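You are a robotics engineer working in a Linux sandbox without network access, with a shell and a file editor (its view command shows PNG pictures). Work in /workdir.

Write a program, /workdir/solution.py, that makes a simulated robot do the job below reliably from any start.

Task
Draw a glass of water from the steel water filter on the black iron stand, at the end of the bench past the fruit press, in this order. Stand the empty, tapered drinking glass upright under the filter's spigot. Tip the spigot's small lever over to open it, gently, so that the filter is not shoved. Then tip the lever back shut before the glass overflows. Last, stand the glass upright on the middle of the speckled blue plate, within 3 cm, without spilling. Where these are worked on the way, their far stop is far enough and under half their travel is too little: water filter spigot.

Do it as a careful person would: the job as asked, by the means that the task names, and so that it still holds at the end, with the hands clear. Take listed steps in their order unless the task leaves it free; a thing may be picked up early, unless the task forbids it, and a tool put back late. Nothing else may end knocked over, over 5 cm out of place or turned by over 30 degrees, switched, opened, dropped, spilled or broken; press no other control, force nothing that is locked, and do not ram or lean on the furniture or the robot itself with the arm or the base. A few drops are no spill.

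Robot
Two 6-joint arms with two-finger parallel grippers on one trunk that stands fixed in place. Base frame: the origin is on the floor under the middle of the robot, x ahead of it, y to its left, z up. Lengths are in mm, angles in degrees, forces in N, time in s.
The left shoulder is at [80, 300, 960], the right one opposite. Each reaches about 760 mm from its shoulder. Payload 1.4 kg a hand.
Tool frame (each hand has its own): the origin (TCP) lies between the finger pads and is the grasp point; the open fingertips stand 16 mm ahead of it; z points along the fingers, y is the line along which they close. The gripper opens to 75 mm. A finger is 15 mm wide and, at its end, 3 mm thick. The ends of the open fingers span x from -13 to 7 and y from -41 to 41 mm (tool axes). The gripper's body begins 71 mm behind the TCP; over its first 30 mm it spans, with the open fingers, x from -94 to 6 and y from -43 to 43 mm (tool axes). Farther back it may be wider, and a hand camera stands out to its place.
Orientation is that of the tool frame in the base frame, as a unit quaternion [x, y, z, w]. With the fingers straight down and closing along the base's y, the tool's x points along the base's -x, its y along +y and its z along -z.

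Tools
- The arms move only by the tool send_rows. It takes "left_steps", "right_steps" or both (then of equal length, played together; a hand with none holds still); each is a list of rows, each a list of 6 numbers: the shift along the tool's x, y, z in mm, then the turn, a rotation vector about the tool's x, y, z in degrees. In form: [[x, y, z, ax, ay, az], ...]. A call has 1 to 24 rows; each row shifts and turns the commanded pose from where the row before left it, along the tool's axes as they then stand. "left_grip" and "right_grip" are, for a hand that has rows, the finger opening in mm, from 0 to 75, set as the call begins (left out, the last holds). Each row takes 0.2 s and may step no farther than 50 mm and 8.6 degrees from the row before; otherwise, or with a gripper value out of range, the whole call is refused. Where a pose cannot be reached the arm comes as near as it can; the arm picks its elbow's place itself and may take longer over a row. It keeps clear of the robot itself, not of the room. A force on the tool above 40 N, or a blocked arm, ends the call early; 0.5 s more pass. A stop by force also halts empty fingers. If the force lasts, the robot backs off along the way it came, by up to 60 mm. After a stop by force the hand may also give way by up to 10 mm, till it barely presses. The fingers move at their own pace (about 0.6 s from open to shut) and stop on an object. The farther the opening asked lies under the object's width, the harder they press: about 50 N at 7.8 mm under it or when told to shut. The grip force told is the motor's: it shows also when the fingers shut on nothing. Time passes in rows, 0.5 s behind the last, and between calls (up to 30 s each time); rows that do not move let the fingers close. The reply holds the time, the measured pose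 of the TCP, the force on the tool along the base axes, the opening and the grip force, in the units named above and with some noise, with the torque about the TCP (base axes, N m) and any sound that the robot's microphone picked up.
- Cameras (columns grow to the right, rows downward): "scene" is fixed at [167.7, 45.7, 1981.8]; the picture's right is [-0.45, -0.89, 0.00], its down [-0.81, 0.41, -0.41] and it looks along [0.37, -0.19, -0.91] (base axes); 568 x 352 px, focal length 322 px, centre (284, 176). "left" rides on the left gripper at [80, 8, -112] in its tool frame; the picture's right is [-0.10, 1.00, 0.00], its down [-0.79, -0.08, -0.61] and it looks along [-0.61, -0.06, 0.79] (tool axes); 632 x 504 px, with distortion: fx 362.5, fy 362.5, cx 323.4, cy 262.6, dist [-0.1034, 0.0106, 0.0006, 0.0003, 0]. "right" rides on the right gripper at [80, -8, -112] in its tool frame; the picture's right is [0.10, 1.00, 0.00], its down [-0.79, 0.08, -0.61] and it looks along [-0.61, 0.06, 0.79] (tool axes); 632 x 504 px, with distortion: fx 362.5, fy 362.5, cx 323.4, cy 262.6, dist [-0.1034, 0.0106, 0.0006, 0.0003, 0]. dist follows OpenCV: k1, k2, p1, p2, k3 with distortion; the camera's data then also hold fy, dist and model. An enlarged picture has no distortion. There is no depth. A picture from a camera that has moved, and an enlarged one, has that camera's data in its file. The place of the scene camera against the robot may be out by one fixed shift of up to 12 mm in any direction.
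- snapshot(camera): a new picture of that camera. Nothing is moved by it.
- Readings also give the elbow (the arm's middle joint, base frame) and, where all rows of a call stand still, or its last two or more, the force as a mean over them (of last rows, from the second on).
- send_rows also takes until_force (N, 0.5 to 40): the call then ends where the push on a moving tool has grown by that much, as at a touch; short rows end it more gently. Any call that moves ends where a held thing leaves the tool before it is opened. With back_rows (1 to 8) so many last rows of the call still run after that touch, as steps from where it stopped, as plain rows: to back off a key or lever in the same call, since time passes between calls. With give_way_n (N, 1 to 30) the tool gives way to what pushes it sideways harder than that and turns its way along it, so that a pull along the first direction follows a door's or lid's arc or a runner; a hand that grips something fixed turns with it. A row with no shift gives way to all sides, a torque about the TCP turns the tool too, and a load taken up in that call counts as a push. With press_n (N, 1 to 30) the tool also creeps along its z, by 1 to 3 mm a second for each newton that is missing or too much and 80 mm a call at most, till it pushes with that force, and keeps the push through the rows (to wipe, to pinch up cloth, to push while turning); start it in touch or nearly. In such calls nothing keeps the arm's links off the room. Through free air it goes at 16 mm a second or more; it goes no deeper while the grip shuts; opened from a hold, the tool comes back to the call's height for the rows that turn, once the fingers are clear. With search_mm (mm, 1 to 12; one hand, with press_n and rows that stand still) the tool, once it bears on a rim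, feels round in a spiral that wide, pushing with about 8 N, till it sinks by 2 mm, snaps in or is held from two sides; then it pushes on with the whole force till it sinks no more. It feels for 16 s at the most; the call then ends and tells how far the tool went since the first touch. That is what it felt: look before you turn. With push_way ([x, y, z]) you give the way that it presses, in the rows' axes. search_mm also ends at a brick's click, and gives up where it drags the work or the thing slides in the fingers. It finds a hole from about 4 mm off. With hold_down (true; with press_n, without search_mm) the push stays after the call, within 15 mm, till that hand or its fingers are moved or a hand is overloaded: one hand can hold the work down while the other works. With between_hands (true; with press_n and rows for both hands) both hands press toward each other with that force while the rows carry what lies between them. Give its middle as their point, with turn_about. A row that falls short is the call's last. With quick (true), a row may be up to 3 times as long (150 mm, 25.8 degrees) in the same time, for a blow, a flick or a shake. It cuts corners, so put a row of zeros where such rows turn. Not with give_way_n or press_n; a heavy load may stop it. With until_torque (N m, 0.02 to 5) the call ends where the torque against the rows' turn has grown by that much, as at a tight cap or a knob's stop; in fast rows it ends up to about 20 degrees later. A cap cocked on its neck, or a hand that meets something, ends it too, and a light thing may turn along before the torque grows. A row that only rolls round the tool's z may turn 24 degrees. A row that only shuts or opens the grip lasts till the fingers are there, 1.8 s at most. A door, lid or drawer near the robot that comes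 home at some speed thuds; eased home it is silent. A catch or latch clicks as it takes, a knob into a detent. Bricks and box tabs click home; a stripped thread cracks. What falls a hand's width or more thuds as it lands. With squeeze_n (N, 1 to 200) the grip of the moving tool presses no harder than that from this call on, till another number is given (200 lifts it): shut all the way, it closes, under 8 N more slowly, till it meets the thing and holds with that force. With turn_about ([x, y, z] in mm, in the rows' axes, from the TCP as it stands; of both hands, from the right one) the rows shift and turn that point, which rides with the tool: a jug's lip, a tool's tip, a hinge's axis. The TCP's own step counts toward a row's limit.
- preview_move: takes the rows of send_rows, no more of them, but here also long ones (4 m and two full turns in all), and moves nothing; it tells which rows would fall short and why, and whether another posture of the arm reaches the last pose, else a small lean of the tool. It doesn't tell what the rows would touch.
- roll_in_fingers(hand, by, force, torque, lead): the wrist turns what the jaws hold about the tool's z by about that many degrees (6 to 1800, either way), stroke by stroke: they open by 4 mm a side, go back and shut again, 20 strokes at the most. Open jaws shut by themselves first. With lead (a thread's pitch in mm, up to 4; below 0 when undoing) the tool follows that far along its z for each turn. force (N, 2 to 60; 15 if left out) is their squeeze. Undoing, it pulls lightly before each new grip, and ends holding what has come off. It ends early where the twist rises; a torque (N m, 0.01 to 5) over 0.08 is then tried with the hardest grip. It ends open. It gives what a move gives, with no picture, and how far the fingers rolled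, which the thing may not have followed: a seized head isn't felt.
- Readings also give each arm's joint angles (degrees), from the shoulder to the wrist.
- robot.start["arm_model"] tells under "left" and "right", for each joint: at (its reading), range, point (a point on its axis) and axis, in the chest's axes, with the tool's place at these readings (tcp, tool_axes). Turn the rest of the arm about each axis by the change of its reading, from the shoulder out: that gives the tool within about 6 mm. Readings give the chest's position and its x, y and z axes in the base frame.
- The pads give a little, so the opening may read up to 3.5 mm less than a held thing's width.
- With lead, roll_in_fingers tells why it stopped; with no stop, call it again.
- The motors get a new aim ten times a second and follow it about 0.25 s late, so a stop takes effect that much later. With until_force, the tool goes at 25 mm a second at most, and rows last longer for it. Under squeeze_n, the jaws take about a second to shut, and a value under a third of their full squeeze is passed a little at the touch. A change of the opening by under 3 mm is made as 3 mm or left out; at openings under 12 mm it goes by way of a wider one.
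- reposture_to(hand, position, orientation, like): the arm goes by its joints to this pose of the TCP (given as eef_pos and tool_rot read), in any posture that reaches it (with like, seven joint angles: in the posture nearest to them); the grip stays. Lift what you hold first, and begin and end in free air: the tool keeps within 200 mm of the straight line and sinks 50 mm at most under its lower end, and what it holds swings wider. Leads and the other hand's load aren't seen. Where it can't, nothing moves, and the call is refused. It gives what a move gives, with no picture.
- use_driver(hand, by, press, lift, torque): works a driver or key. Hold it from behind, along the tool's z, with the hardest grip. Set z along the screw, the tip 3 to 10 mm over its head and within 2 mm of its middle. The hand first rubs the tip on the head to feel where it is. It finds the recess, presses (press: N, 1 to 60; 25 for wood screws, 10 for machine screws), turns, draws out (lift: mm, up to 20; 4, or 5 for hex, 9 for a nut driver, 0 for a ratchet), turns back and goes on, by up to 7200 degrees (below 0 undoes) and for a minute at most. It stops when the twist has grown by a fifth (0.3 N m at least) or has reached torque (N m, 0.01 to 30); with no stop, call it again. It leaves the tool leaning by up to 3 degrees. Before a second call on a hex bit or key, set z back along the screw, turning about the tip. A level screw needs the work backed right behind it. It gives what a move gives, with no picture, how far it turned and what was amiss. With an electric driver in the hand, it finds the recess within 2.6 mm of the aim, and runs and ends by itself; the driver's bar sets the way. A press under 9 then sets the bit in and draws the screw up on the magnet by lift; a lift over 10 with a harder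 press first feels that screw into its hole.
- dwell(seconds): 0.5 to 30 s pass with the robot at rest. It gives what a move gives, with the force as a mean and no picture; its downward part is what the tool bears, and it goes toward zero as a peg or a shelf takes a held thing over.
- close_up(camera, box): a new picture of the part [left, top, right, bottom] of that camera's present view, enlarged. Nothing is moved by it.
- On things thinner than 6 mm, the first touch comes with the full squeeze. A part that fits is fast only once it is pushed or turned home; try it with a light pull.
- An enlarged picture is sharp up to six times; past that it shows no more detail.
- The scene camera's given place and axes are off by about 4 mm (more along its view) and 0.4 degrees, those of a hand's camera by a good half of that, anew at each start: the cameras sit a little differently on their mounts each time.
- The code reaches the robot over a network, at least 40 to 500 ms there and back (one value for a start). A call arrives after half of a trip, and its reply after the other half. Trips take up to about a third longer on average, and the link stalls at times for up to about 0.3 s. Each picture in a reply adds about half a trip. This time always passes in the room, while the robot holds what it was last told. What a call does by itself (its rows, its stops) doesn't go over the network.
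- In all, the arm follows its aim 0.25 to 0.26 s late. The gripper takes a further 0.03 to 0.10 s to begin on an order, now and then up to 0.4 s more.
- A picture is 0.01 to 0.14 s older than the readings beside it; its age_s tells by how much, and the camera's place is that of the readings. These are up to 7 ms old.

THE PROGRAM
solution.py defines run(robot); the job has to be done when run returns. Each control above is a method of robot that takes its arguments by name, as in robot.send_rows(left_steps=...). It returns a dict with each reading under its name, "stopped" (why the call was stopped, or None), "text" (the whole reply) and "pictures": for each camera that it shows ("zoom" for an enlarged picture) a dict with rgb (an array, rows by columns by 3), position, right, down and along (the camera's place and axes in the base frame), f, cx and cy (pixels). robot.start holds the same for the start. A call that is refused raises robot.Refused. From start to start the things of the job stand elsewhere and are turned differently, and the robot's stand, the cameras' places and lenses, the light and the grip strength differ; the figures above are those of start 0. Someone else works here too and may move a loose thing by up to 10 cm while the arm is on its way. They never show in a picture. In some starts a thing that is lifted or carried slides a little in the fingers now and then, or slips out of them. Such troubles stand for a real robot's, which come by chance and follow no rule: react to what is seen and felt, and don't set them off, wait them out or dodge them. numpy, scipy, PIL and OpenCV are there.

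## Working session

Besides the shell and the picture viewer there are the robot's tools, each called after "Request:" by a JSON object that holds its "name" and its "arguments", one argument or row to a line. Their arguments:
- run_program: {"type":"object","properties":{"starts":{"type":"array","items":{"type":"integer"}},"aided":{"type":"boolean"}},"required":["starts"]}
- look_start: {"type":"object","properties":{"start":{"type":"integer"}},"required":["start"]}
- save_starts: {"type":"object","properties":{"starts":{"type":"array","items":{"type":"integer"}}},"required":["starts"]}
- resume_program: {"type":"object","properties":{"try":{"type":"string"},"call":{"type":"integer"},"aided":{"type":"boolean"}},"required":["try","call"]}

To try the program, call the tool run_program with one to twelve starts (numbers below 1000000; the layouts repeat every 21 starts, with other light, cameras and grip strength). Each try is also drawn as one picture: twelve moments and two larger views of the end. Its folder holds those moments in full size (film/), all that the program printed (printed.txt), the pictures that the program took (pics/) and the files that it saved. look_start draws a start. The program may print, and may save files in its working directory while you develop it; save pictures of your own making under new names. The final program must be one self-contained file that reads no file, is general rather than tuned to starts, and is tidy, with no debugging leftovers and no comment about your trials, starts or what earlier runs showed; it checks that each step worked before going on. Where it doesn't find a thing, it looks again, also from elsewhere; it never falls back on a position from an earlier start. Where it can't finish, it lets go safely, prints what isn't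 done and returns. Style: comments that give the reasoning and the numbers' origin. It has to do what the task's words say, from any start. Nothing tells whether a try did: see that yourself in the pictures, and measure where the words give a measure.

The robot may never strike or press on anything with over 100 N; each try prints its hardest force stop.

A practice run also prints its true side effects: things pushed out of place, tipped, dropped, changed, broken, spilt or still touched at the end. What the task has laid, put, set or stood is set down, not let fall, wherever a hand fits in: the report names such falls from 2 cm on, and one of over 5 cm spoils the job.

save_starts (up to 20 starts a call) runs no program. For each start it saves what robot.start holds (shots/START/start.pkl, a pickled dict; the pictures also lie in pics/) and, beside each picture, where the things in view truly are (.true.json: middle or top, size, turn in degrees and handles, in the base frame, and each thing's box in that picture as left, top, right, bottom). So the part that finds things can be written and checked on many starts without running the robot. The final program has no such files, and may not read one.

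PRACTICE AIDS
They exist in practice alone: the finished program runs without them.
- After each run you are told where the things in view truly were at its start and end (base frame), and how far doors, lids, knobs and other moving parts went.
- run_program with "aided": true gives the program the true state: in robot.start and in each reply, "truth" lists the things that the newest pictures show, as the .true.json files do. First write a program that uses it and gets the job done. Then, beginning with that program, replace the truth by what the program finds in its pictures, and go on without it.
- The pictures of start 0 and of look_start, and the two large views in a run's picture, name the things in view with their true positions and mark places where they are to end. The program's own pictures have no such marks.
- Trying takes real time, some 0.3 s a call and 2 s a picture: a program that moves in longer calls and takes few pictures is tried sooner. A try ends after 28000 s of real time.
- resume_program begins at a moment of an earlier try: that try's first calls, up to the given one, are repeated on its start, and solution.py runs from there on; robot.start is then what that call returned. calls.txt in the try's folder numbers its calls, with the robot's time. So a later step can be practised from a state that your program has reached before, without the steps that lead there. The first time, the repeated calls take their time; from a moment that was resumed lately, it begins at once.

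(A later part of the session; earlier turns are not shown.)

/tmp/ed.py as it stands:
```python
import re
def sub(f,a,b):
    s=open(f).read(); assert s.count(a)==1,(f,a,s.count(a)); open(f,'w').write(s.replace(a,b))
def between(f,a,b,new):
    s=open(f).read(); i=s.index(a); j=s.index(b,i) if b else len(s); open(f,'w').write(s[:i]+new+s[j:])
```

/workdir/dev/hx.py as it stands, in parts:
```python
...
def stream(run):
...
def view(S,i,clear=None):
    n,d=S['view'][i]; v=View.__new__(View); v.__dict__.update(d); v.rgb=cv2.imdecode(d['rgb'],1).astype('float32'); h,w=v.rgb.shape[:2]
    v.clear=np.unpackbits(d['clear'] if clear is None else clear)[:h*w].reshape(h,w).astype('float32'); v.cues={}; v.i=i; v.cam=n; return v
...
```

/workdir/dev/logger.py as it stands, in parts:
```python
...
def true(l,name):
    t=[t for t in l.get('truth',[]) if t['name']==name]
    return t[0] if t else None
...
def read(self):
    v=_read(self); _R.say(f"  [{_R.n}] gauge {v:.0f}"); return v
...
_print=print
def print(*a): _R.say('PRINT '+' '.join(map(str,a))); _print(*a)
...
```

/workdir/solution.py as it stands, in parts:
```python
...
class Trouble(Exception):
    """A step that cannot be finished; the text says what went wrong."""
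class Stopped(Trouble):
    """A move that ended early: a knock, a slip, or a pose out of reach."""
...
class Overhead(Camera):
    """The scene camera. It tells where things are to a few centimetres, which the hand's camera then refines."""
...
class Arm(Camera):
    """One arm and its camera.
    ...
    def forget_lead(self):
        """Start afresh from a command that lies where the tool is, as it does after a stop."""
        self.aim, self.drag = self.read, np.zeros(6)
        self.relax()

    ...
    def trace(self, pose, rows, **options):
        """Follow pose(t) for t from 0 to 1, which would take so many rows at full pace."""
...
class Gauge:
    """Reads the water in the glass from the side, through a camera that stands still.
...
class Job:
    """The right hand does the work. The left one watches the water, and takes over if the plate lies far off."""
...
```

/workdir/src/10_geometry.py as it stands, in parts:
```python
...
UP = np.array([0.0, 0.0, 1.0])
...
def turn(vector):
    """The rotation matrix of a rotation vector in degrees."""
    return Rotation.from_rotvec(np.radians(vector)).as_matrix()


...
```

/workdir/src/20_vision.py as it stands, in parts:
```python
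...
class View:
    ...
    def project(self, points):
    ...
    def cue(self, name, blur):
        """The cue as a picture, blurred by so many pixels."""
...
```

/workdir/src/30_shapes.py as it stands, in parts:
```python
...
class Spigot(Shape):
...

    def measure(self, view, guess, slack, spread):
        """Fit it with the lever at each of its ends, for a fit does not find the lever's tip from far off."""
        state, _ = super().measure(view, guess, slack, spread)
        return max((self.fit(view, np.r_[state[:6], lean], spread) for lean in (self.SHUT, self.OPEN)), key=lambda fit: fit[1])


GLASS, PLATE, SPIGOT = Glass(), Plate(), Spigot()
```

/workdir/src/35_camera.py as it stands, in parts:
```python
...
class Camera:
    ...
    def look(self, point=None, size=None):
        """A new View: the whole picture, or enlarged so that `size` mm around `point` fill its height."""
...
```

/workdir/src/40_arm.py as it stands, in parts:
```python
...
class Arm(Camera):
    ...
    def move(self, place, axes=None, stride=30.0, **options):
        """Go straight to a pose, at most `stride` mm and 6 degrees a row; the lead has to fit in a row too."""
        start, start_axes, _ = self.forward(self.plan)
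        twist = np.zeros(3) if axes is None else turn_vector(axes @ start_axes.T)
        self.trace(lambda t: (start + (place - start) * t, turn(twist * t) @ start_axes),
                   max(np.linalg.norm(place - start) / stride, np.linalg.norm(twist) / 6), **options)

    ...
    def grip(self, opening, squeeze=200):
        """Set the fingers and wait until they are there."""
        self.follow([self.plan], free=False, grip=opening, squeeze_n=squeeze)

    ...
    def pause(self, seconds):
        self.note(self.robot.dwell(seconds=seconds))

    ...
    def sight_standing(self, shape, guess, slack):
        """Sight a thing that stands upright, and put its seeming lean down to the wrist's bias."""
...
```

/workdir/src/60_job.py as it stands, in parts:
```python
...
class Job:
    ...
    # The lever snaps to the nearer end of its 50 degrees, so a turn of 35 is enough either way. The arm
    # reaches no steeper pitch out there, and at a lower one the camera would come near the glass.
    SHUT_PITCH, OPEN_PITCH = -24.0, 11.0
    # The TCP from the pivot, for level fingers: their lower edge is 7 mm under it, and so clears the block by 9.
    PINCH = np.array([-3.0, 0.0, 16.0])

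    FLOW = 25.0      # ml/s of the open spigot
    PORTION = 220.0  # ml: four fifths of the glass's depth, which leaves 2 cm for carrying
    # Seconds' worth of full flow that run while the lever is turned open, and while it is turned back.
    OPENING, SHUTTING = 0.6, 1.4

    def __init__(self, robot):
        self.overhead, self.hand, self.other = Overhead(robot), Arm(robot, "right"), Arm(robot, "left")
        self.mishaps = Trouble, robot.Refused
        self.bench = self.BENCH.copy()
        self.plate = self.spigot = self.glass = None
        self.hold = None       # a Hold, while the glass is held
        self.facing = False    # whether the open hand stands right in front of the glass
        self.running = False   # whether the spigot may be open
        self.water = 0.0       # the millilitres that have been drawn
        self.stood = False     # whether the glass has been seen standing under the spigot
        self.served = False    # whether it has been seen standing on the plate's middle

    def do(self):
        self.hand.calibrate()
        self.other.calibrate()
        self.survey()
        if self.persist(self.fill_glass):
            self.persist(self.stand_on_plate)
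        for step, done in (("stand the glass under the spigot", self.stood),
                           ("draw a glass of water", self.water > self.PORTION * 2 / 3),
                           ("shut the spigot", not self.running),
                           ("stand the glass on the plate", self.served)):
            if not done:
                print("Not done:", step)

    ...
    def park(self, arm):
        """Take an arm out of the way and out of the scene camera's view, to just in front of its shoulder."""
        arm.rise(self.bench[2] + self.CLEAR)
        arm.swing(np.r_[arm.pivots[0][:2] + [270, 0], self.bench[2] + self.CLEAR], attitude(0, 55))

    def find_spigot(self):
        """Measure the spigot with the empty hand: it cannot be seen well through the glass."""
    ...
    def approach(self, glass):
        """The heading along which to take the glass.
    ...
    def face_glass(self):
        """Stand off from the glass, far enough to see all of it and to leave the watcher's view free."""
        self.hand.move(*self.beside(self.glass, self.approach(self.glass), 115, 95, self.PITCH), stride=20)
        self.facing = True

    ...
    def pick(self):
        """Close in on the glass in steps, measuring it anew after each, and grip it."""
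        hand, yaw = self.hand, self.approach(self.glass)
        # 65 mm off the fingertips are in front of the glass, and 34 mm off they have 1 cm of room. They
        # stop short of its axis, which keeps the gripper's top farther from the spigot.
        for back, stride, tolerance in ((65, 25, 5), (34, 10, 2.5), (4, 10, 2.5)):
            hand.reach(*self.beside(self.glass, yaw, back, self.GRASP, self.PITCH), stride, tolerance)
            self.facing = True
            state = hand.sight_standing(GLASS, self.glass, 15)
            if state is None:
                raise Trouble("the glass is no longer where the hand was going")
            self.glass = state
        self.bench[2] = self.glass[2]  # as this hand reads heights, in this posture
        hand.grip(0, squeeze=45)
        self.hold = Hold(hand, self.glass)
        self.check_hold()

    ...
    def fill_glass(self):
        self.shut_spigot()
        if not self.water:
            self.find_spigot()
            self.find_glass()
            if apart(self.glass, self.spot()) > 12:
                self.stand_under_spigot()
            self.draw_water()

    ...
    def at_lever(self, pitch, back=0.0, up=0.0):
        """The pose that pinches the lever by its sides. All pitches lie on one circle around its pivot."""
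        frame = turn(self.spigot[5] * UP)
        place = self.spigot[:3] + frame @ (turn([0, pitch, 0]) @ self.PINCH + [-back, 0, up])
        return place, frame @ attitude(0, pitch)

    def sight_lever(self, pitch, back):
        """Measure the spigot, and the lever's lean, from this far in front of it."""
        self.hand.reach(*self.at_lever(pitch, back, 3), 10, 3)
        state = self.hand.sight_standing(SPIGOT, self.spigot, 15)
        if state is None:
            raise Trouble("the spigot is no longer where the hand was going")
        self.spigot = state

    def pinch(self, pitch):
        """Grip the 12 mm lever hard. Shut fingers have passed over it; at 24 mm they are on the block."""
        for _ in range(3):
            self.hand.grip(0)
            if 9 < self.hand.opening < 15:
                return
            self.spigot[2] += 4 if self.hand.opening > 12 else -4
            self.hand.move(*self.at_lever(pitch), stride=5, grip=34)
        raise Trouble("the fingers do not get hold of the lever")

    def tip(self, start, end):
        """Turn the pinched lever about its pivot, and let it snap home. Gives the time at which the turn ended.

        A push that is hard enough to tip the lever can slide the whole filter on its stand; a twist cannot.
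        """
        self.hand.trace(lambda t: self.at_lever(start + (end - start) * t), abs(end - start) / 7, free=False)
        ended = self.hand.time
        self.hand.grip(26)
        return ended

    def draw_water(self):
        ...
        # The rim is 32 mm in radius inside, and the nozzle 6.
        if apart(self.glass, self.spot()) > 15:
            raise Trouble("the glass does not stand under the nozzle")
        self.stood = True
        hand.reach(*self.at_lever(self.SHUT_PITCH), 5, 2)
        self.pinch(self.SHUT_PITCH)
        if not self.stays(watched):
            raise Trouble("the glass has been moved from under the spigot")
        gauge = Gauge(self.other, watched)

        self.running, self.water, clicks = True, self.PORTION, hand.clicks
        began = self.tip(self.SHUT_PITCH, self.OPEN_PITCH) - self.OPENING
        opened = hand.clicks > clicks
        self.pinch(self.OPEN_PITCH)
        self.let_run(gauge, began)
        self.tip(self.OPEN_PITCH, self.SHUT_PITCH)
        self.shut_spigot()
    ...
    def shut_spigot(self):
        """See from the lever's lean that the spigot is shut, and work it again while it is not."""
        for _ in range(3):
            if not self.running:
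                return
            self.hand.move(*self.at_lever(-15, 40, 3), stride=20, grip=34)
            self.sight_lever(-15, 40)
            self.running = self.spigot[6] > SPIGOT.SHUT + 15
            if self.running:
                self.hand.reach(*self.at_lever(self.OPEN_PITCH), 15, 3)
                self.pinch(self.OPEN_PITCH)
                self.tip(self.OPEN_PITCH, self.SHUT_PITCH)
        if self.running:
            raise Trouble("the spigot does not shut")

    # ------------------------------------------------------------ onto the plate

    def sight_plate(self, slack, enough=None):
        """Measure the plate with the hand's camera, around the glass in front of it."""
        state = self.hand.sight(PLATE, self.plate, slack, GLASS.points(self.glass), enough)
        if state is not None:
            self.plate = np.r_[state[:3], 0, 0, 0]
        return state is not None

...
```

```bash
cd /workdir; cat > /tmp/e4.py <<'EOF'
import sys; sys.path.insert(0,'/tmp')
from ed import *
between('src/30_shapes.py','''    def measure(self, view, guess, slack, spread):
        """Fit it with the lever''','\n\nGLASS, PLATE','''    def is_shut(self, view, state):
        """Seen from the front and below, only the shut lever's tip stands out dark against the tank."""
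        tip = turn([0, self.SHUT, 0]) @ (17 * UP) + np.outer([0, -12, 12], [0, 1, 0])
        on, *beside = view.read(view.cue("dark", 2.0), view.project(state[:3] + tip @ turn(state[3:6]).T))
        return on - max(beside) > self.step
''')
sub('src/60_job.py',"""            self.sight_lever(-15, 40)
            self.running = self.spigot[6] > SPIGOT.SHUT + 15
""","""            self.sight_lever(-15, 40)
            self.running = not SPIGOT.is_shut(self.hand.look(self.spigot[:3], 2 * SPIGOT.size), self.spigot)
""")
sub('src/60_job.py','"""See from the lever\'s lean that the spigot is shut, and work it again while it is not."""','"""See that the lever stands at its shut end, and work it again while it does not."""')
EOF
python3 /tmp/e4.py; cat > dev/t_lever.py <<'EOF'
from hx import *
import os
for d in sorted(sum((glob.glob(f'/workdir/runs/{a}_*') for a in sys.argv[1:]),[])):
    run=os.path.basename(d); S=stream(run); line=[]
    for j,n,st,q,guess,slack,spread,clear in S['fit']:
        if n!='Spigot' or q<0.7 or slack!=15: continue
        v=view(S,j,clear)
        tip = turn([0, -25, 0]) @ (17 * UP) + np.outer([0, -12, 12], [0, 1, 0])
        o=v.read(v.cue("dark", 2.0), v.project(st[:3] + tip @ turn(st[3:6]).T))
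        line.append(f"{j}:{o[0]-o[1]:.2f},{o[0]-o[2]:.2f}")
    print(run,' '.join(line),flush=True)
EOF
cd dev; python3 t_lever.py 024 025 026
```

```text
024_start43 81:1.31,1.72 83:1.73,1.66 102:1.46,1.59
024_start45 53:1.41,1.54 55:1.71,1.59 73:1.52,1.50
024_start47 47:1.28,1.63 49:1.71,1.67 64:1.43,1.64
024_start48 55:1.36,1.80 57:1.72,1.71 73:1.43,1.66
024_start49 51:1.35,1.65 53:1.72,1.63 68:1.48,1.59
024_start55 51:1.35,1.77 53:1.73,1.71 69:1.47,1.72
025_start14 58:1.23,1.74 60:1.70,1.72 75:1.50,1.65
025_start15 51:1.30,1.77 53:1.72,1.70 71:1.50,1.65
025_start16 53:1.23,1.64 56:1.72,1.64 74:1.45,1.60
025_start18 50:1.30,1.74 52:1.71,1.64 71:1.50,1.65
025_start19 48:1.26,1.71 50:1.76,1.71 67:1.46,1.62
025_start3 49:1.35,1.51 51:1.71,1.56 72:1.44,1.46
026_start1013 50:1.29,1.69 52:1.72,1.64 71:1.50,1.66
026_start106 52:1.28,1.72 54:1.68,1.70 70:1.47,1.63
026_start118 53:1.33,1.75 55:1.70,1.67 69:1.57,1.69
026_start20 55:1.27,1.68 57:1.72,1.69 73:1.54,1.64
026_start38 51:1.38,1.37 53:1.68,1.49 71:1.45,1.37
026_start5006 51:1.31,1.71 53:1.69,1.62 71:1.47,1.61
026_start63 55:1.24,1.71 57:1.68,1.67 77:1.47,1.58
026_start65 59:1.25,1.68 61:1.70,1.70 81:1.29,1.68 84:1.69,1.65 103:1.55,1.64 111:1.49,1.68
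```

```bash
cd /workdir; cat > /tmp/e5.py <<'EOF'
import sys; sys.path.insert(0,'/tmp')
from ed import *
sub('src/30_shapes.py',"        return on - max(beside) > self.step\n","        return on - max(beside) > 0.7  # black plastic against steel gives twice that\n")
EOF
python3 /tmp/e5.py; cat > dev/faults.py <<'EOF'
_run2=run
def run(robot):
    x=round(true(robot.start,'drinking glass')['centre'][0]); F={553:'open',536:'noseek',559:'noplate',470:'watch',542:'platemoved',613:'blind'}.get(x); once=[1]
    _print('FAULT',F)
    if F=='open':
        p=Job.pinch
        def pinch(self,pitch):
            if pitch>0 and once and once.pop(): raise Trouble('injected')
            p(self,pitch)
        Job.pinch=pinch
    if F in('noseek','noplate'):
        s=Overhead.seek
        Overhead.seek=lambda self,shape,*a: iter(()) if (shape is PLATE)==(F=='noplate') else s(self,shape,*a)
        if F=='noplate': Overhead.glass_on=lambda *a: None
    if F=='watch':
        s=Arm.sight
        def sight(self,shape,guess,slack,*a):
            st=s(self,shape,guess,slack,*a)
            return None if slack==90 and once and once.pop() else st
        Arm.sight=sight
    if F=='platemoved':
        f=Job.find_plate
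        def find_plate(self):
            f(self)
            if once and once.pop(): self.plate=self.plate+[-50,80,0,0,0,0]
        Job.find_plate=find_plate
    if F=='blind':
        r=Gauge.read
        Gauge.read=lambda self: r(self)*0
    _run2(robot)
EOF
cat src/[1-9]*.py dev/logger.py dev/faults.py > solution.py; python3 -c "import ast;ast.parse(open('solution.py').read())"
```

```text
(no output)
```

Request:
{"name": "run_program", "arguments": {
  "starts": [84,85,89,92,98,100],
  "aided": true
}}

```text
start 84: the program ran to its end; ended at 310 s after 230 calls; force stops 0; side effects: spilled 299 ml or g; something was spilt; picture: runs/027_start84/film.png
truly, at the start (base frame, mm): drinking glass middle [553.0, -144.0, 968.0], turned -28.0 degrees; spot under the filter spigot top [685.0, -450.0, 910.0], turned -90.0 degrees; dinner plate middle [520.0, 86.0, 921.0], turned 23.0 degrees; coffee bean jar middle [500.0, 341.0, 960.0], turned 90.0 degrees; mug middle [471.0, 531.0, 954.0], turned 180.0 degrees; mug middle [610.0, 460.0, 954.0], turned 90.0 degrees; fifth bench cabinet drawer middle [644.0, -230.0, 755.0], slid to 0.0 (shut 0.0, open 410.0); fourth bench cabinet top drawer middle [644.0, 510.0, 755.0], slid to 0.0 (shut 0.0, open 410.0); dent corn jar middle [500.0, 671.0, 960.0], turned 90.0 degrees; coffee mill crank middle [675.0, 150.0, 1073.0], turned to 0.0 degrees (shut 0.0, open 360.0)
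truly, at the end (base frame, mm): drinking glass middle [745.0, -469.0, 968.0], turned -50.0 degrees; spot under the filter spigot top [685.0, -450.0, 910.0], turned -90.0 degrees; water filter spigot middle [705.0, -454.0, 1116.0], turned to 0.0 degrees (shut 0.0, open 50.0); dinner plate middle [520.0, 86.0, 921.0], turned 23.0 degrees; coffee bean jar middle [500.0, 341.0, 960.0], turned 90.0 degrees; mug middle [471.0, 531.0, 954.0], turned 180.0 degrees; water filter middle [819.0, -452.0, 1154.0], turned -89.0 degrees; mug middle [610.0, 460.0, 954.0], turned 90.0 degrees; coffee mill crank middle [675.0, 150.0, 1073.0], turned to 0.0 degrees (shut 0.0, open 360.0); fifth bench cabinet drawer middle [644.0, -230.0, 755.0], slid to 0.0 (shut 0.0, open 410.0); top tank of the filter middle [843.0, -452.0, 1296.0], turned -89.0 degrees; grain mill crank middle [687.0, 480.0, 1091.0], turned to 0.0 degrees (shut 0.0, open 360.0); dent corn jar middle [500.0, 671.0, 960.0], turned 90.0 degrees
truly, parts that move: fifth bench cabinet drawer slides from 0 (shut) to 410 (open) mm: 0 at the start, 0 to 0 on the way, 0 at the end; fourth bench cabinet top drawer slides from 0 (shut) to 410 (open) mm: 0 at the start, 0 to 0 on the way, 0 at the end; coffee mill crank turns from 0 (shut) to 360 (open) degrees: 0 at the start, 0 to 0 on the way, 0 at the end; water filter spigot turns from 0 (shut) to 50 (open) degrees: -0 at the start, -0 to 50 on the way, 0 at the end; baseboard heater thermostat dial turns from 0 (shut) to 240 (open) degrees: 0 at the start, 0 to 0 on the way, 0 at the end; fruit press lever turns from 0 (shut) to 75 (open) degrees: 0 at the start, 0 to 0 on the way, 0 at the end; grain mill crank turns from 0 (shut) to 360 (open) degrees: 0 at the start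, 0 to 0 on the way, 0 at the end
FAULT open
Trouble: the glass has slid in the fingers
Trouble: the glass has slid in the fingers
Trouble: injected
Trouble in getting clear: the spigot is no longer where the hand was going
Trouble: the glass is no longer where the hand was going
Trouble: a pose is out of reach
Trouble: a pose is out of reach
Trouble: a pose is out of reach
Trouble: a pose is out of reach
Trouble: a pose is out of reach
Trouble: a pose is out of reach
Not done: stand the glass on the plate

start 85: the program ran to its end; ended at 296 s after 184 calls; force stops 0; side effects: none; picture: runs/027_start85/film.png
truly, at the start (base frame, mm): drinking glass middle [536.0, -243.0, 968.0], turned 88.0 degrees; spot under the filter spigot top [685.0, -450.0, 910.0], turned -90.0 degrees; dinner plate middle [501.0, -8.0, 921.0], turned 172.0 degrees; mug middle [471.0, 360.0, 954.0], turned 180.0 degrees; coffee bean jar middle [500.0, 170.0, 960.0], turned 90.0 degrees; dent corn jar middle [500.0, 500.0, 960.0], turned 90.0 degrees; mug middle [610.0, 289.0, 954.0], turned 90.0 degrees; fifth bench cabinet drawer middle [644.0, -230.0, 755.0], slid to 0.0 (shut 0.0, open 410.0); meat bowl middle [500.0, 620.0, 933.0], turned 90.0 degrees; fourth bench cabinet top drawer middle [644.0, 510.0, 755.0], slid to 0.0 (shut 0.0, open 410.0); coffee mill crank middle [675.0, 150.0, 1073.0], turned to 0.0 degrees (shut 0.0, open 360.0)
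truly, at the end (base frame, mm): drinking glass middle [499.0, -10.0, 973.0], turned 107.0 degrees; spot under the filter spigot top [685.0, -450.0, 910.0], turned -90.0 degrees; water filter spigot middle [690.0, -450.0, 1116.0], turned to 0.0 degrees (shut 0.0, open 50.0); dinner plate middle [501.0, -8.0, 921.0], turned 172.0 degrees; mug middle [471.0, 360.0, 954.0], turned 180.0 degrees; coffee bean jar middle [500.0, 170.0, 960.0], turned 90.0 degrees; dent corn jar middle [500.0, 500.0, 960.0], turned 90.0 degrees; mug middle [610.0, 289.0, 954.0], turned 90.0 degrees; coffee mill crank middle [675.0, 150.0, 1073.0], turned to 0.0 degrees (shut 0.0, open 360.0); meat bowl middle [500.0, 620.0, 933.0], turned 90.0 degrees; grain mill crank middle [687.0, 480.0, 1091.0], turned to 0.0 degrees (shut 0.0, open 360.0)
truly, parts that move: fifth bench cabinet drawer slides from 0 (shut) to 410 (open) mm: 0 at the start, 0 to 0 on the way, 0 at the end; fourth bench cabinet top drawer slides from 0 (shut) to 410 (open) mm: 0 at the start, 0 to 0 on the way, 0 at the end; coffee mill crank turns from 0 (shut) to 360 (open) degrees: 0 at the start, 0 to 0 on the way, 0 at the end; water filter spigot turns from 0 (shut) to 50 (open) degrees: -0 at the start, -0 to 0.2 on the way, 0 at the end; fruit press lever turns from 0 (shut) to 75 (open) degrees: 0 at the start, 0 to 0 on the way, 0 at the end; grain mill crank turns from 0 (shut) to 360 (open) degrees: 0 at the start, 0 to 0 on the way, 0 at the end
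FAULT noseek
The glass holds about 210 ml.
Trouble: the glass has slid in the fingers
Trouble: the glass has slid in the fingers
The glass stands 2 mm from the plate's middle.

start 89: the program ran to its end; ended at 231 s after 134 calls; force stops 0; side effects: none; picture: runs/027_start89/film.png
truly, at the start (base frame, mm): drinking glass middle [559.0, -404.0, 968.0], turned 20.0 degrees; spot under the filter spigot top [685.0, -450.0, 910.0], turned -90.0 degrees; dinner plate middle [608.0, 39.0, 921.0], turned -74.0 degrees; coffee bean jar middle [529.0, 230.0, 960.0], turned 90.0 degrees; mug middle [500.0, 420.0, 954.0], turned 180.0 degrees; mug middle [639.0, 349.0, 954.0], turned 90.0 degrees; dent corn jar middle [529.0, 560.0, 960.0], turned 90.0 degrees; fifth bench cabinet drawer middle [644.0, -230.0, 755.0], slid to 0.0 (shut 0.0, open 410.0); fourth bench cabinet top drawer middle [644.0, 510.0, 755.0], slid to 0.0 (shut 0.0, open 410.0); coffee mill crank middle [675.0, 150.0, 1073.0], turned to 0.0 degrees (shut 0.0, open 360.0); meat bowl middle [529.0, 680.0, 933.0], turned 90.0 degrees
truly, at the end (base frame, mm): drinking glass middle [602.0, 37.0, 973.0], turned 80.0 degrees; spot under the filter spigot top [685.0, -450.0, 910.0], turned -90.0 degrees; dinner plate middle [608.0, 39.0, 921.0], turned -74.0 degrees; coffee mill crank middle [675.0, 150.0, 1073.0], turned to 0.0 degrees (shut 0.0, open 360.0); coffee bean jar middle [529.0, 230.0, 960.0], turned 90.0 degrees; mug middle [500.0, 420.0, 954.0], turned 180.0 degrees; mug middle [639.0, 349.0, 954.0], turned 90.0 degrees; dent corn jar middle [529.0, 560.0, 960.0], turned 90.0 degrees; fruit press lever middle [801.0, -120.0, 1276.0], turned to 0.0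 degrees (shut 0.0, open 75.0); fifth bench cabinet drawer middle [644.0, -230.0, 755.0], slid to 0.0 (shut 0.0, open 410.0); grain mill crank middle [687.0, 480.0, 1091.0], turned to 0.0 degrees (shut 0.0, open 360.0)
truly, parts that move: fifth bench cabinet drawer slides from 0 (shut) to 410 (open) mm: 0 at the start, 0 to 0 on the way, 0 at the end; fourth bench cabinet top drawer slides from 0 (shut) to 410 (open) mm: 0 at the start, 0 to 0 on the way, 0 at the end; coffee mill crank turns from 0 (shut) to 360 (open) degrees: 0 at the start, 0 to 0 on the way, 0 at the end; water filter spigot turns from 0 (shut) to 50 (open) degrees: -0 at the start, -0 to -0 on the way, 0 at the end; fruit press lever turns from 0 (shut) to 75 (open) degrees: 0 at the start, 0 to 0 on the way, 0 at the end; grain mill crank turns from 0 (shut) to 360 (open) degrees: 0 at the start, 0 to 0 on the way, 0 at the end
FAULT noplate
The glass holds about 219 ml.
The glass stands 10 mm from the plate's middle.

start 92: the program ran to its end; ended at 297 s after 165 calls; force stops 0; side effects: none; picture: runs/027_start92/film.png
truly, at the start (base frame, mm): drinking glass middle [470.0, -281.0, 968.0], turned 22.0 degrees; spot under the filter spigot top [685.0, -450.0, 910.0], turned -90.0 degrees; dinner plate middle [567.0, 79.0, 921.0], turned -138.0 degrees; coffee bean jar middle [500.0, 309.0, 960.0], turned 90.0 degrees; mug middle [471.0, 499.0, 954.0], turned 180.0 degrees; mug middle [610.0, 428.0, 954.0], turned 90.0 degrees; fourth bench cabinet top drawer middle [644.0, 510.0, 755.0], slid to 0.0 (shut 0.0, open 410.0); coffee mill crank middle [675.0, 150.0, 1073.0], turned to 0.0 degrees (shut 0.0, open 360.0)
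truly, at the end (base frame, mm): drinking glass middle [567.0, 77.0, 973.0], turned 76.0 degrees; spot under the filter spigot top [685.0, -450.0, 910.0], turned -90.0 degrees; dinner plate middle [567.0, 79.0, 921.0], turned -138.0 degrees; coffee bean jar middle [500.0, 309.0, 960.0], turned 90.0 degrees; mug middle [471.0, 499.0, 954.0], turned 180.0 degrees; mug middle [610.0, 428.0, 954.0], turned 90.0 degrees; coffee mill crank middle [675.0, 150.0, 1073.0], turned to 0.0 degrees (shut 0.0, open 360.0); grain mill crank middle [687.0, 480.0, 1091.0], turned to 0.0 degrees (shut 0.0, open 360.0)
truly, parts that move: fourth bench cabinet top drawer slides from 0 (shut) to 410 (open) mm: 0 at the start, 0 to 0 on the way, 0 at the end; coffee mill crank turns from 0 (shut) to 360 (open) degrees: 0 at the start, 0 to 0 on the way, 0 at the end; water filter spigot turns from 0 (shut) to 50 (open) degrees: -0 at the start, -0 to -0 on the way, 0 at the end; fruit press lever turns from 0 (shut) to 75 (open) degrees: 0 at the start, 0 to 0 on the way, 0 at the end; fifth bench cabinet drawer slides from 0 (shut) to 410 (open) mm: 0 at the start, 0 to 0 on the way, 0 at the end; grain mill crank turns from 0 (shut) to 360 (open) degrees: 0 at the start, 0 to 0 on the way, 0 at the end
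FAULT watch
The glass holds about 223 ml.
Trouble: the glass has slid in the fingers
The glass stands 1 mm from the plate's middle.

start 98: the program ran to its end; ended at 236 s after 133 calls; force stops 0; side effects: none; picture: runs/027_start98/film.png
truly, at the start (base frame, mm): drinking glass middle [542.0, -98.0, 968.0], turned 73.0 degrees; spot under the filter spigot top [685.0, -450.0, 910.0], turned -90.0 degrees; water filter spigot middle [690.0, -450.0, 1116.0], turned to -0.0 degrees (shut 0.0, open 50.0); dinner plate middle [560.0, 92.0, 921.0], turned -6.0 degrees; coffee bean jar middle [500.0, 346.0, 960.0], turned 90.0 degrees; mug middle [471.0, 536.0, 954.0], turned 180.0 degrees; mug middle [610.0, 465.0, 954.0], turned 90.0 degrees; fifth bench cabinet drawer middle [644.0, -230.0, 755.0], slid to 0.0 (shut 0.0, open 410.0); fourth bench cabinet top drawer middle [644.0, 510.0, 755.0], slid to 0.0 (shut 0.0, open 410.0); coffee mill crank middle [675.0, 150.0, 1073.0], turned to 0.0 degrees (shut 0.0, open 360.0)
truly, at the end (base frame, mm): drinking glass middle [557.0, 90.0, 973.0], turned 88.0 degrees; spot under the filter spigot top [685.0, -450.0, 910.0], turned -90.0 degrees; water filter spigot middle [691.0, -450.0, 1116.0], turned to 0.0 degrees (shut 0.0, open 50.0); dinner plate middle [560.0, 92.0, 921.0], turned -6.0 degrees; coffee bean jar middle [500.0, 346.0, 960.0], turned 90.0 degrees; mug middle [471.0, 536.0, 954.0], turned 180.0 degrees; mug middle [610.0, 465.0, 954.0], turned 90.0 degrees; coffee mill crank middle [675.0, 150.0, 1073.0], turned to 0.0 degrees (shut 0.0, open 360.0)
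truly, parts that move: water filter spigot turns from 0 (shut) to 50 (open) degrees: -0 at the start, -0 to 50 on the way, 0 at the end; fifth bench cabinet drawer slides from 0 (shut) to 410 (open) mm: 0 at the start, 0 to 0 on the way, 0 at the end; fourth bench cabinet top drawer slides from 0 (shut) to 410 (open) mm: 0 at the start, 0 to 0 on the way, 0 at the end; coffee mill crank turns from 0 (shut) to 360 (open) degrees: 0 at the start, 0 to 0 on the way, 0 at the end; fruit press lever turns from 0 (shut) to 75 (open) degrees: 0 at the start, 0 to 0 on the way, 0 at the end; grain mill crank turns from 0 (shut) to 360 (open) degrees: 0 at the start, 0 to 0 on the way, 0 at the end
FAULT platemoved
The glass holds about 235 ml.
The glass stands 4 mm from the plate's middle.

start 100: the program ran to its end; ended at 175 s after 128 calls; force stops 0; side effects: none; picture: runs/027_start100/film.png
truly, at the start (base frame, mm): drinking glass middle [613.0, -290.0, 968.0], turned 112.0 degrees; spot under the filter spigot top [685.0, -450.0, 910.0], turned -90.0 degrees; dinner plate middle [541.0, 7.0, 921.0], turned -22.0 degrees; coffee bean jar middle [500.0, 310.0, 960.0], turned 90.0 degrees; mug middle [471.0, 500.0, 954.0], turned 180.0 degrees; mug middle [610.0, 429.0, 954.0], turned 90.0 degrees; fifth bench cabinet drawer middle [644.0, -230.0, 755.0], slid to 0.0 (shut 0.0, open 410.0); dent corn jar middle [500.0, 640.0, 960.0], turned 90.0 degrees; fourth bench cabinet top drawer middle [644.0, 510.0, 755.0], slid to 0.0 (shut 0.0, open 410.0); coffee mill crank middle [675.0, 150.0, 1073.0], turned to 0.0 degrees (shut 0.0, open 360.0)
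truly, at the end (base frame, mm): drinking glass middle [538.0, 5.0, 973.0], turned 143.0 degrees; spot under the filter spigot top [685.0, -450.0, 910.0], turned -90.0 degrees; dinner plate middle [541.0, 7.0, 921.0], turned -22.0 degrees; coffee bean jar middle [500.0, 310.0, 960.0], turned 90.0 degrees; mug middle [471.0, 500.0, 954.0], turned 180.0 degrees; mug middle [610.0, 429.0, 954.0], turned 90.0 degrees; coffee mill crank middle [675.0, 150.0, 1073.0], turned to 0.0 degrees (shut 0.0, open 360.0); grain mill crank middle [687.0, 480.0, 1091.0], turned to 0.0 degrees (shut 0.0, open 360.0); dent corn jar middle [500.0, 640.0, 960.0], turned 90.0 degrees
truly, parts that move: fifth bench cabinet drawer slides from 0 (shut) to 410 (open) mm: 0 at the start, 0 to 0 on the way, 0 at the end; fourth bench cabinet top drawer slides from 0 (shut) to 410 (open) mm: 0 at the start, 0 to 0 on the way, 0 at the end; coffee mill crank turns from 0 (shut) to 360 (open) degrees: 0 at the start, 0 to 0 on the way, 0 at the end; water filter spigot turns from 0 (shut) to 50 (open) degrees: -0 at the start, -0 to -0 on the way, 0 at the end; fruit press lever turns from 0 (shut) to 75 (open) degrees: 0 at the start, 0 to 0 on the way, 0 at the end; grain mill crank turns from 0 (shut) to 360 (open) degrees: 0 at the start, 0 to 0 on the way, 0 at the end
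FAULT blind
The glass holds about 0 ml.
The glass stands 2 mm from the plate's middle.
```

```bash
cd /workdir; awk '/injected/{p=1} p' runs/027_start84/fits.txt | cut -c1-190 | head -75; grep -B8 injected runs/027_start84/fits.txt | cut -c1-190
```

```text
PRINT Trouble: injected
[120] 175.5 get_clear>shut_spigot r [ 658 -447 1114] w 33.6 g 696 -457 910 0 
[121] 176.6 shut_spigot>sight_lever>reach r [ 655 -448 1124] w 33.6 g 696 -457 910 0 
  [122] right Spigot [ 702 -453 1109] [ -0.3   0.2  -0.7 -26.1] q 0.68 err [ 7 -3  3]
PRINT Trouble in getting clear: the spigot is no longer where the hand was going
[123] 178.7 get_clear>let_go>grip r [ 655 -448 1124] w 74.9 g 696 -457 910 0 lever 50.0 695 -450 
[124] 181.6 get_clear>let_go r [ 582 -448 1126] w 74.9 g 696 -457 910 0 lever 50.0 695 -450 
[125] 182.8 <lambda>>park>rise l [ 405   17 1101] w 74.9 g 696 -457 910 0 lever 50.0 695 -450 
[126] 186.9 <lambda>>park>swing l [ 329  301 1101] w 74.9 g 696 -457 910 0 lever 50.0 695 -450 
[127] 188.8 fill_glass>shut_spigot r [ 654 -446 1129] w 34.2 g 696 -457 910 0 lever 50.0 695 -450 
[128] 189.9 shut_spigot>sight_lever>reach r [ 656 -447 1124] w 34.2 g 696 -457 910 0 lever 50.0 695 -450 
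  [129] right Spigot [ 703 -451 1108] [ -0.2   0.3  -0.5 -25.9] q 0.71 err [ 8 -1  2]
[131] 193.2 fill_glass>shut_spigot>reach r [ 701 -446 1123] w 34.2 g 696 -457 910 0 lever 50.0 695 -450 
[132] 194.4 pinch>pinch>grip r [ 701 -446 1123] w 11.5 g 696 -457 910 0 lever 50.0 695 -449 
[133] 196.7 fill_glass>shut_spigot>tip r [ 696 -449 1120] w 11.5 g 696 -457 910 0 lever 17.1 698 -451 
[134] 197.8 shut_spigot>tip>grip r [ 696 -450 1120] w 26.6 g 696 -457 910 0 lever 0.0 698 -451 ['heard: click']
[135] 199.3 fill_glass>shut_spigot r [ 660 -448 1117] w 33.6 g 696 -457 910 0 
[136] 200.4 shut_spigot>sight_lever>reach r [ 657 -448 1121] w 33.6 g 696 -457 910 0 lever 0.0 698 -451 
  [137] right Spigot [ 706 -454 1111] [  0.1  -0.   -0.5 -26.5] q 0.89 err [ 8 -3  5]
  [140] scene Plate [528  78 900] [-0.4 -0.6  0. ] q 1.00 err [  8  -8 -10]
[141] 206.1 find_glass>overlook>swing r [ 530 -416 1049] w 33.6 g 696 -457 910 0 
  [143] right Glass [ 702 -463  912] [-0.6 -0.4  0. ] q 0.75 err [ 6 -6  2]
[144] 209.7 fetch_glass>pick>reach r [ 636 -441  978] w 33.6 g 696 -457 910 0 
  [145] right Glass [ 702 -459  910] [-1.1 -3.   0. ] q 0.60 err [ 6 -2  0]
[146] 212.2 fetch_glass>pick>reach r [ 662 -446  967] w 33.6 g 700 -458 910 0 
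[147] 213.3 fetch_glass>pick>reach r [ 664 -446  970] w 33.6 g 703 -459 910 0 
  [148] right Glass [ 703 -457  898] [-0.   0.1  0. ] q 0.66 err [  0   2 -12]
[149] 216.1 fetch_glass>pick>reach r [ 706 -456  975] w 33.6 g 745 -469 910 0 
  [150] right Glass [ 701 -464  910] [ 0.1 -0.1  0. ] q 0.51 err [-44   5   0]
PRINT Trouble: the glass is no longer where the hand was going
[151] 218.2 get_clear>let_go>grip r [ 706 -456  977] w 74.6 g 745 -469 910 0 
[152] 220.9 get_clear>let_go r [ 634 -438  977] w 74.6 g 745 -469 910 0 
[153] 222.1 <lambda>>park>swing l [ 329  301 1099] w 74.9 g 745 -469 910 0 
  [155] scene Plate [528  78 900] [-0.4 -0.6  0. ] q 1.00 err [  8  -8 -10]
[156] 225.2 overlook>lift_hand>rise r [ 634 -438 1104] w 74.6 g 745 -469 910 0 
[157] 226.9 find_glass>overlook>swing r [ 548 -416 1058] w 74.6 g 745 -469 910 0 
  [159] right Glass [ 754 -469  886] [1.3 2.4 0. ] q 0.76 err [  9   0 -24]
[161] 229.9 find_glass>overlook>swing r [ 579 -437 1054] w 74.6 g 745 -469 910 0 
  [163] right Glass [ 766 -478  904] [-0.1 -0.   0. ] q 0.80 err [21 -9 -6]
PRINT Trouble: a pose is out of reach
[164] 232.0 get_clear>let_go>grip r [ 579 -440 1055] w 74.6 g 745 -469 910 0 
[165] 234.7 get_clear>let_go r [ 509 -422 1060] w 74.6 g 745 -469 910 0 
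[166] 235.7 <lambda>>park>rise l [ 330  300 1101] w 74.9 g 745 -469 910 0 
[167] 236.8 <lambda>>park>swing l [ 330  300 1101] w 74.9 g 745 -469 910 0 
  [169] scene Plate [528  78 899] [-0.4 -0.6  0. ] q 1.00 err [  8  -8 -11]
[171] 240.1 find_glass>overlook>swing r [ 580 -430 1053] w 74.6 g 745 -469 910 0 
  [173] right Glass [ 744 -469  907] [0.6 0.3 0. ] q 0.79 err [-1  0 -3]
[174] 243.7 fetch_glass>pick>reach r [ 683 -450  974] w 74.6 g 745 -469 910 0 
  [175] right Glass [ 749 -473  910] [-1.1 -1.3  0. ] q 0.72 err [ 4 -4  0]
[176] 246.3 fetch_glass>pick>reach r [ 710 -459  974] w 74.6 g 745 -469 910 0 
[177] 247.4 fetch_glass>pick>reach r [ 716 -460  975] w 74.6 g 745 -469 910 0 
[178] 248.5 fetch_glass>pick>reach r [ 717 -460  976] w 74.6 g 745 -469 910 0 
[179] 249.5 fetch_glass>pick>reach r [ 713 -458  966] w 74.6 g 745 -469 910 0 
[180] 250.6 fetch_glass>pick>reach r [ 716 -458  976] w 74.6 g 745 -469 910 0 
  [181] right Glass [ 752 -469  910] [-0.1  2.5  0. ] q 0.70 err [7 0 0]
PRINT Trouble: a pose is out of reach
[182] 252.2 get_clear>let_go>grip r [ 715 -458  976] w 74.6 g 745 -469 910 0 
[183] 255.1 get_clear>let_go r [ 642 -440  975] w 74.6 g 745 -469 910 0 
[184] 256.1 <lambda>>park>swing l [ 330  300 1098] w 74.9 g 745 -469 910 0 
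  [186] scene Plate [528  78 900] [-0.4 -0.6  0. ] q 1.00 err [  8  -8 -10]
[188] 259.8 hints>lift_hand>rise r [ 642 -440 1089] w 74.6 g 745 -469 910 0 
[189] 263.1 find_glass>hints>swing r [ 365 -410 1097] w 74.6 g 745 -469 910 0 
  [191] right Glass [ 786 -486  909] [ 0.2 -1.4  0. ] q 0.78 err [ 41 -17  -1]
[193] 268.0 find_glass>overlook>swing r [ 581 -432 1052] w 74.6 g 745 -469 910 0 
  [195] right Glass [ 767 -476  906] [ 0.  -0.3  0. ] q 0.79 err [22 -7 -4]
PRINT Trouble: a pose is out of reach
[196] 270.1 get_clear>let_go>grip r [ 581 -432 1053] w 74.6 g 745 -469 910 0 
[197] 273.0 get_clear>let_go r [ 509 -414 1056] w 74.6 g 745 -469 910 0 
[198] 274.1 <lambda>>park>rise l [ 330  300 1102] w 74.9 g 745 -469 910 0 
[199] 275.2 <lambda>>park>swing l [ 329  301 1103] w 74.9 g 745 -469 910 0 
  [201] scene Plate [528  78 900] [-0.4 -0.6  0. ] q 1.00 err [  8  -8 -10]
[203] 278.3 find_glass>overlook>swing r [ 581 -432 1054] w 74.6 g 745 -469 910 0 
  [205] right Glass [ 765 -477  904] [0. 0. 0.] q 0.79 err [20 -8 -6]
PRINT Trouble: a pose is out of reach
[206] 280.5 get_clear>let_go>grip r [ 582 -432 1054] w 74.6 g 745 -469 910 0 
  [111] right Spigot [ 704 -451 1108] [  0.5   0.6  -0.7 -28. ] q 0.90 err [ 9 -1  2]
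[112] 164.8 draw_water>sight_lever>reach r [ 668 -448 1123] w 34.6 g 696 -457 910 0 lever -0.0 695 -450 
  [113] right Spigot [ 702 -451 1111] [ -0.1  -0.5  -0.4 -26.6] q 0.99 err [ 7 -1  5]
[114] 168.0 fill_glass>draw_water>reach r [ 694 -447 1121] w 34.6 g 696 -457 910 0 
[115] 169.1 pinch>pinch>grip r [ 695 -448 1119] w 11.5 g 696 -457 910 0 
  [116] left Glass [ 688 -452  952] [-2.6  1.5  0. ] q 0.92 err [-8  5 42]
[118] 172.3 fill_glass>draw_water>tip r [ 703 -446 1120] w 11.5 g 696 -457 910 0 
[119] 173.4 draw_water>tip>grip r [ 702 -447 1120] w 25.6 g 696 -457 910 0 ['heard: click']
PRINT Trouble: injected
```

View /workdir/runs/027_start84/film.png

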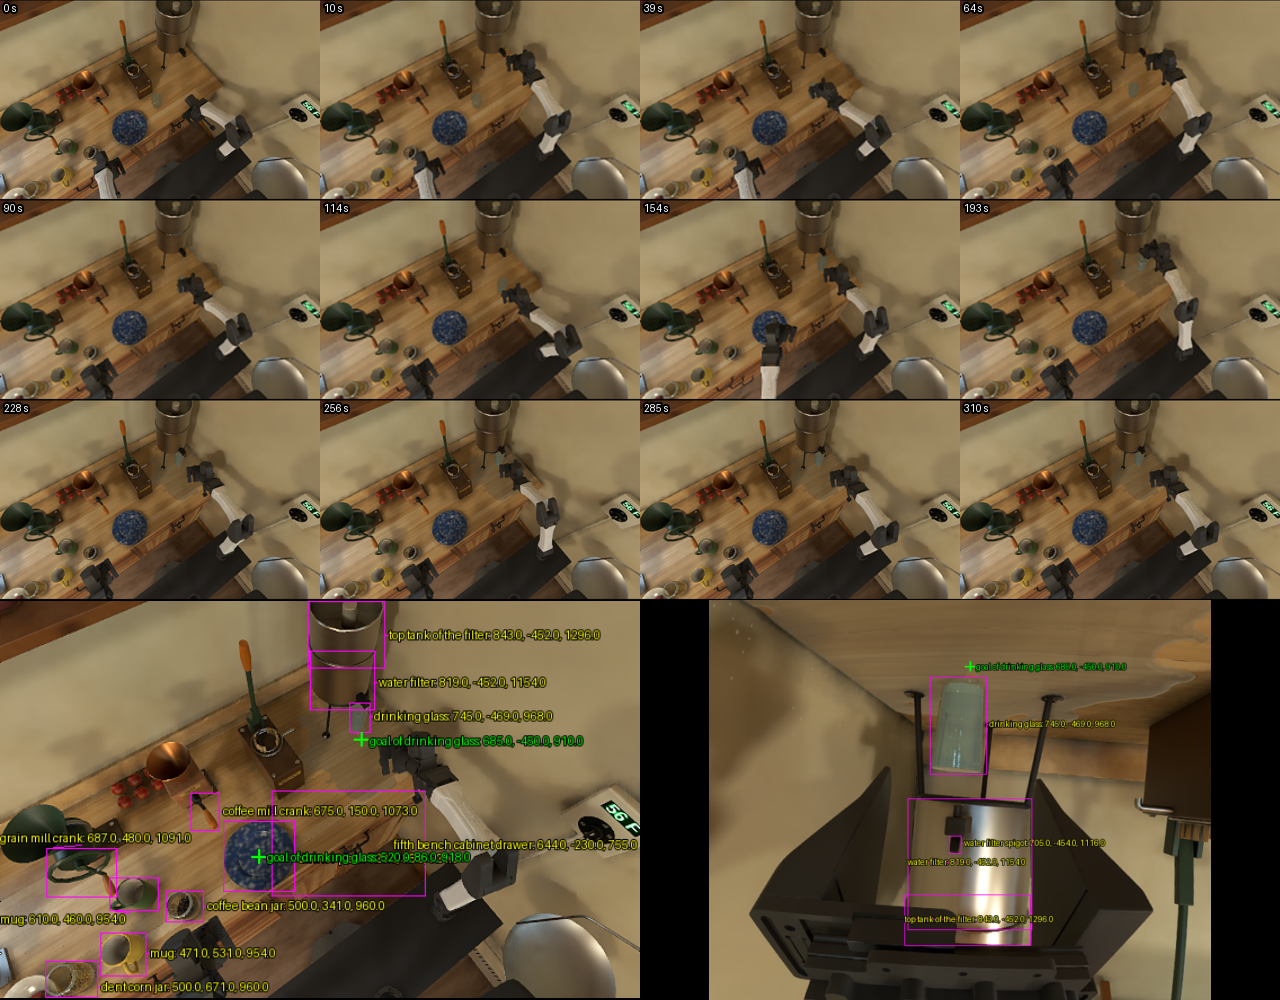

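```bash
cd /workdir; cat > /tmp/e6.py <<'EOF'
import sys; sys.path.insert(0,'/tmp')
from ed import *
J='src/60_job.py'
between(J,'        gauge = Gauge(self.other, watched)','    # ------------------------------------------------------------ onto the plate','''        gauge, before, clicks = Gauge(self.other, watched), self.water, hand.clicks

        self.open_since = hand.time  # from here on, any mishap has the lever tipped back first
        self.open_since = self.tip(self.SHUT_PITCH, self.OPEN_PITCH) - self.OPENING
        snapped = hand.clicks > clicks
        self.pinch(self.OPEN_PITCH)
        self.let_run(gauge)
        self.shut_spigot()

        # If no surface shows, the clock's figure stands, provided that the lever was heard to snap open.
        self.water = gauge.read() or (self.water if snapped else before)
        print(f"The glass holds about {self.water:.0f} ml.")
        if self.water < self.GLASSFUL:
            raise Trouble("too little water has run")
        self.park(self.other)
        hand.move(*self.at_lever(0, 100, 5), stride=25, grip=75)
        self.face_glass()

    def let_run(self, gauge):
        """Wait until the water that runs while the lever is tipped back will just complete the portion.

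        It reckons on from the last good reading, so a gauge that shows nothing leaves it to the clock.
        """
        hand, when, water, flow = self.hand, self.open_since, self.water, self.FLOW
        while True:
            asked, reading = hand.time, gauge.read()
            hand.pause(0.5)  # pictures come without the time
            # A reading that has hardly risen is not the water's surface.
            if reading > water + 0.3 * self.FLOW * (asked - when):
                when, water = asked + 0.3 * (hand.time - 0.5 - asked), reading
                flow = max(self.FLOW, (water - self.water) / (when - self.open_since))
            left = when + (self.PORTION - water) / flow - self.SHUTTING - hand.time
            if left < hand.time - asked:
                time.sleep(max(left, 0))
                return

    def shut_spigot(self):
        """Tip the lever back at once if it may be open, and only then take the time to look at it."""
        hand = self.hand
        if self.open_since is None:
            return
        for _ in range(3):
            if not self.pinches():
                hand.move(*self.at_lever(self.OPEN_PITCH), stride=15, grip=34)
                self.pinch(self.OPEN_PITCH)
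            ended = self.tip(self.OPEN_PITCH, self.SHUT_PITCH) - self.OPENING
            hand.move(*self.at_lever(-15, 40, 3), stride=20, grip=34)
            state = hand.sight_standing(SPIGOT, self.spigot, 15)
            self.spigot = self.spigot if state is None else state
            if SPIGOT.is_shut(hand.look(self.spigot[:3], 2 * SPIGOT.size), self.spigot):
                self.water, self.open_since = self.water + self.FLOW * (ended - self.open_since), None
                return
        raise Trouble("the spigot does not shut")

''')
between(J,'    def pinch(self, pitch):','    def tip(','''    def pinches(self):
        """Whether the fingers are on the 12 mm lever. Shut ones have passed over it; at 24 mm they are on the block."""
        return 9 < self.hand.opening < 15

    def pinch(self, pitch):
        """Grip the lever hard, a little higher or lower after a miss."""
        for _ in range(3):
            self.hand.grip(0)
            if self.pinches():
                return
            self.spigot[2] += 4 if self.hand.opening > 12 else -4
            self.hand.move(*self.at_lever(pitch), stride=5, grip=34)
        raise Trouble("the fingers do not get hold of the lever")

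''')
sub(J,"        self.running = False   # whether the spigot may be open\n","        self.open_since = None  # the time since which the spigot may be open\n")
sub(J,"self.water > self.PORTION * 2 / 3),","self.water >= self.GLASSFUL),")
sub(J,'("shut the spigot", not self.running)','("shut the spigot", self.open_since is None)')
sub(J,"        if not self.water:\n            self.find_spigot()","        if self.water < self.GLASSFUL:\n            self.find_spigot()")
sub(J,"    # Seconds' worth of full flow","    GLASSFUL = 170.0  # ml: two thirds of the depth; with less, it is topped up\n    # Seconds' worth of full flow")
sub(J,"        hand, yaw = self.hand, self.approach(self.glass)\n","        hand, yaw = self.hand, self.approach(self.glass)\n        if hand.opening < 73:\n            hand.grip(75)\n")
EOF
python3 /tmp/e6.py; grep -n "running" src/*.py; python3 - <<'EOF'
import re,glob
for f in sorted(glob.glob('/workdir/runs/02[3-7]_*/fits.txt')):
    s=open(f).read(); t=[float(x) for x in re.findall(r'\] ([\d.]+) \S*draw_water>tip r',s)]; w=re.findall(r'holds about (\d+)',s)
    if len(t)>=2 and w: print(f[14:-9],round(t[1]-t[0],1),w[0],round(int(w[0])/(t[1]-t[0]),1),end=' | ')
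EOF
```

```text
023_start10 8.7 213 24.5 | 023_start12 8.5 219 25.8 | 023_start4 7.6 195 25.7 | 023_start9 7.3 187 25.6 | 024_start43 9.2 226 24.6 | 024_start45 9.2 226 24.6 | 024_start47 9.5 232 24.4 | 024_start48 8.7 216 24.8 | 024_start49 8.2 210 25.6 | 024_start55 8.8 216 24.5 | 025_start14 8.5 216 25.4 | 025_start15 8.9 219 24.6 | 025_start16 9.4 229 24.4 | 025_start18 9.0 223 24.8 | 025_start19 8.2 210 25.6 | 025_start3 9.1 223 24.5 | 026_start1013 9.4 229 24.4 | 026_start106 8.9 216 24.3 | 026_start118 8.7 219 25.2 | 026_start20 8.6 216 25.1 | 026_start38 9.2 226 24.6 | 026_start5006 8.5 216 25.4 | 026_start63 9.0 219 24.3 | 026_start65 8.7 219 25.2 | 027_start100 9.0 0 0.0 | 027_start85 8.3 210 25.3 | 027_start89 8.7 219 25.2 | 027_start92 9.0 223 24.8 | 027_start98 9.5 235 24.7 | 
```

```bash
cd /workdir; cat > /tmp/e7.py <<'EOF'
import sys; sys.path.insert(0,'/tmp')
from ed import *
J='src/60_job.py'
between(J,'        hand, when, water, flow = self.hand','    def shut_spigot','''        hand, when, water, flow = self.hand, self.open_since, self.water, self.FLOW
        lap = 2.0  # seconds that a reading takes, until one has been timed
        while (left := when + (self.PORTION - water) / flow - self.SHUTTING - hand.time) > lap:
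            asked, reading = hand.time, gauge.read()
            hand.pause(0.5)  # pictures come without the time
            lap = hand.time - asked
            # A reading that has hardly risen is not the water's surface.
            if reading > water + 0.3 * self.FLOW * (asked - when):
                when, water = asked + 0.3 * (lap - 0.5), reading
                flow = max(self.FLOW, (water - self.water) / (when - self.open_since))
        time.sleep(max(left, 0))

''')
sub(J,"    GLASSFUL = 170.0  # ml: two thirds of the depth; with less, it is topped up\n","    GLASSFUL = 140.0  # ml: with less it is topped up; with more, there is no room for the shortest draw\n")
EOF
python3 /tmp/e7.py; python3 --version; cat > dev/faults.py <<'EOF'
_run2=run
def run(robot):
    x=round(true(robot.start,'drinking glass')['centre'][0]); F={553:'open',536:'halfopen',559:'noshut',470:'run'}.get(x); once=[1]
    _print('FAULT',F)
    if F=='open':
        p=Job.pinch
        def pinch(self,pitch):
            if pitch>0 and once and once.pop(): raise Trouble('injected')
            p(self,pitch)
        Job.pinch=pinch
    if F=='halfopen':
        t=Job.tip
        def tip(self,a,b):
            if once and once.pop():
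                self.hand.trace(lambda t: self.at_lever(a+15*t),3,free=False); self.hand.forget_lead(); raise Stopped('injected')
            return t(self,a,b)
        Job.tip=tip
    if F=='noshut':
        t=Job.tip; Job.PORTION=60.0; Job.GLASSFUL=40.0
        def tip(self,a,b):
            if a>b and once and once.pop(): b=a-12
            return t(self,a,b)
        Job.tip=tip
    if F=='run':
        r=Job.let_run
        def let_run(self,g):
            if once and once.pop(): raise Trouble('injected')
            r(self,g)
        Job.let_run=let_run
    _run2(robot)
EOF
cat src/[1-9]*.py dev/logger.py dev/faults.py > solution.py; python3 -c "import ast;ast.parse(open('solution.py').read())"
```

```text
Python 3.13.15
```

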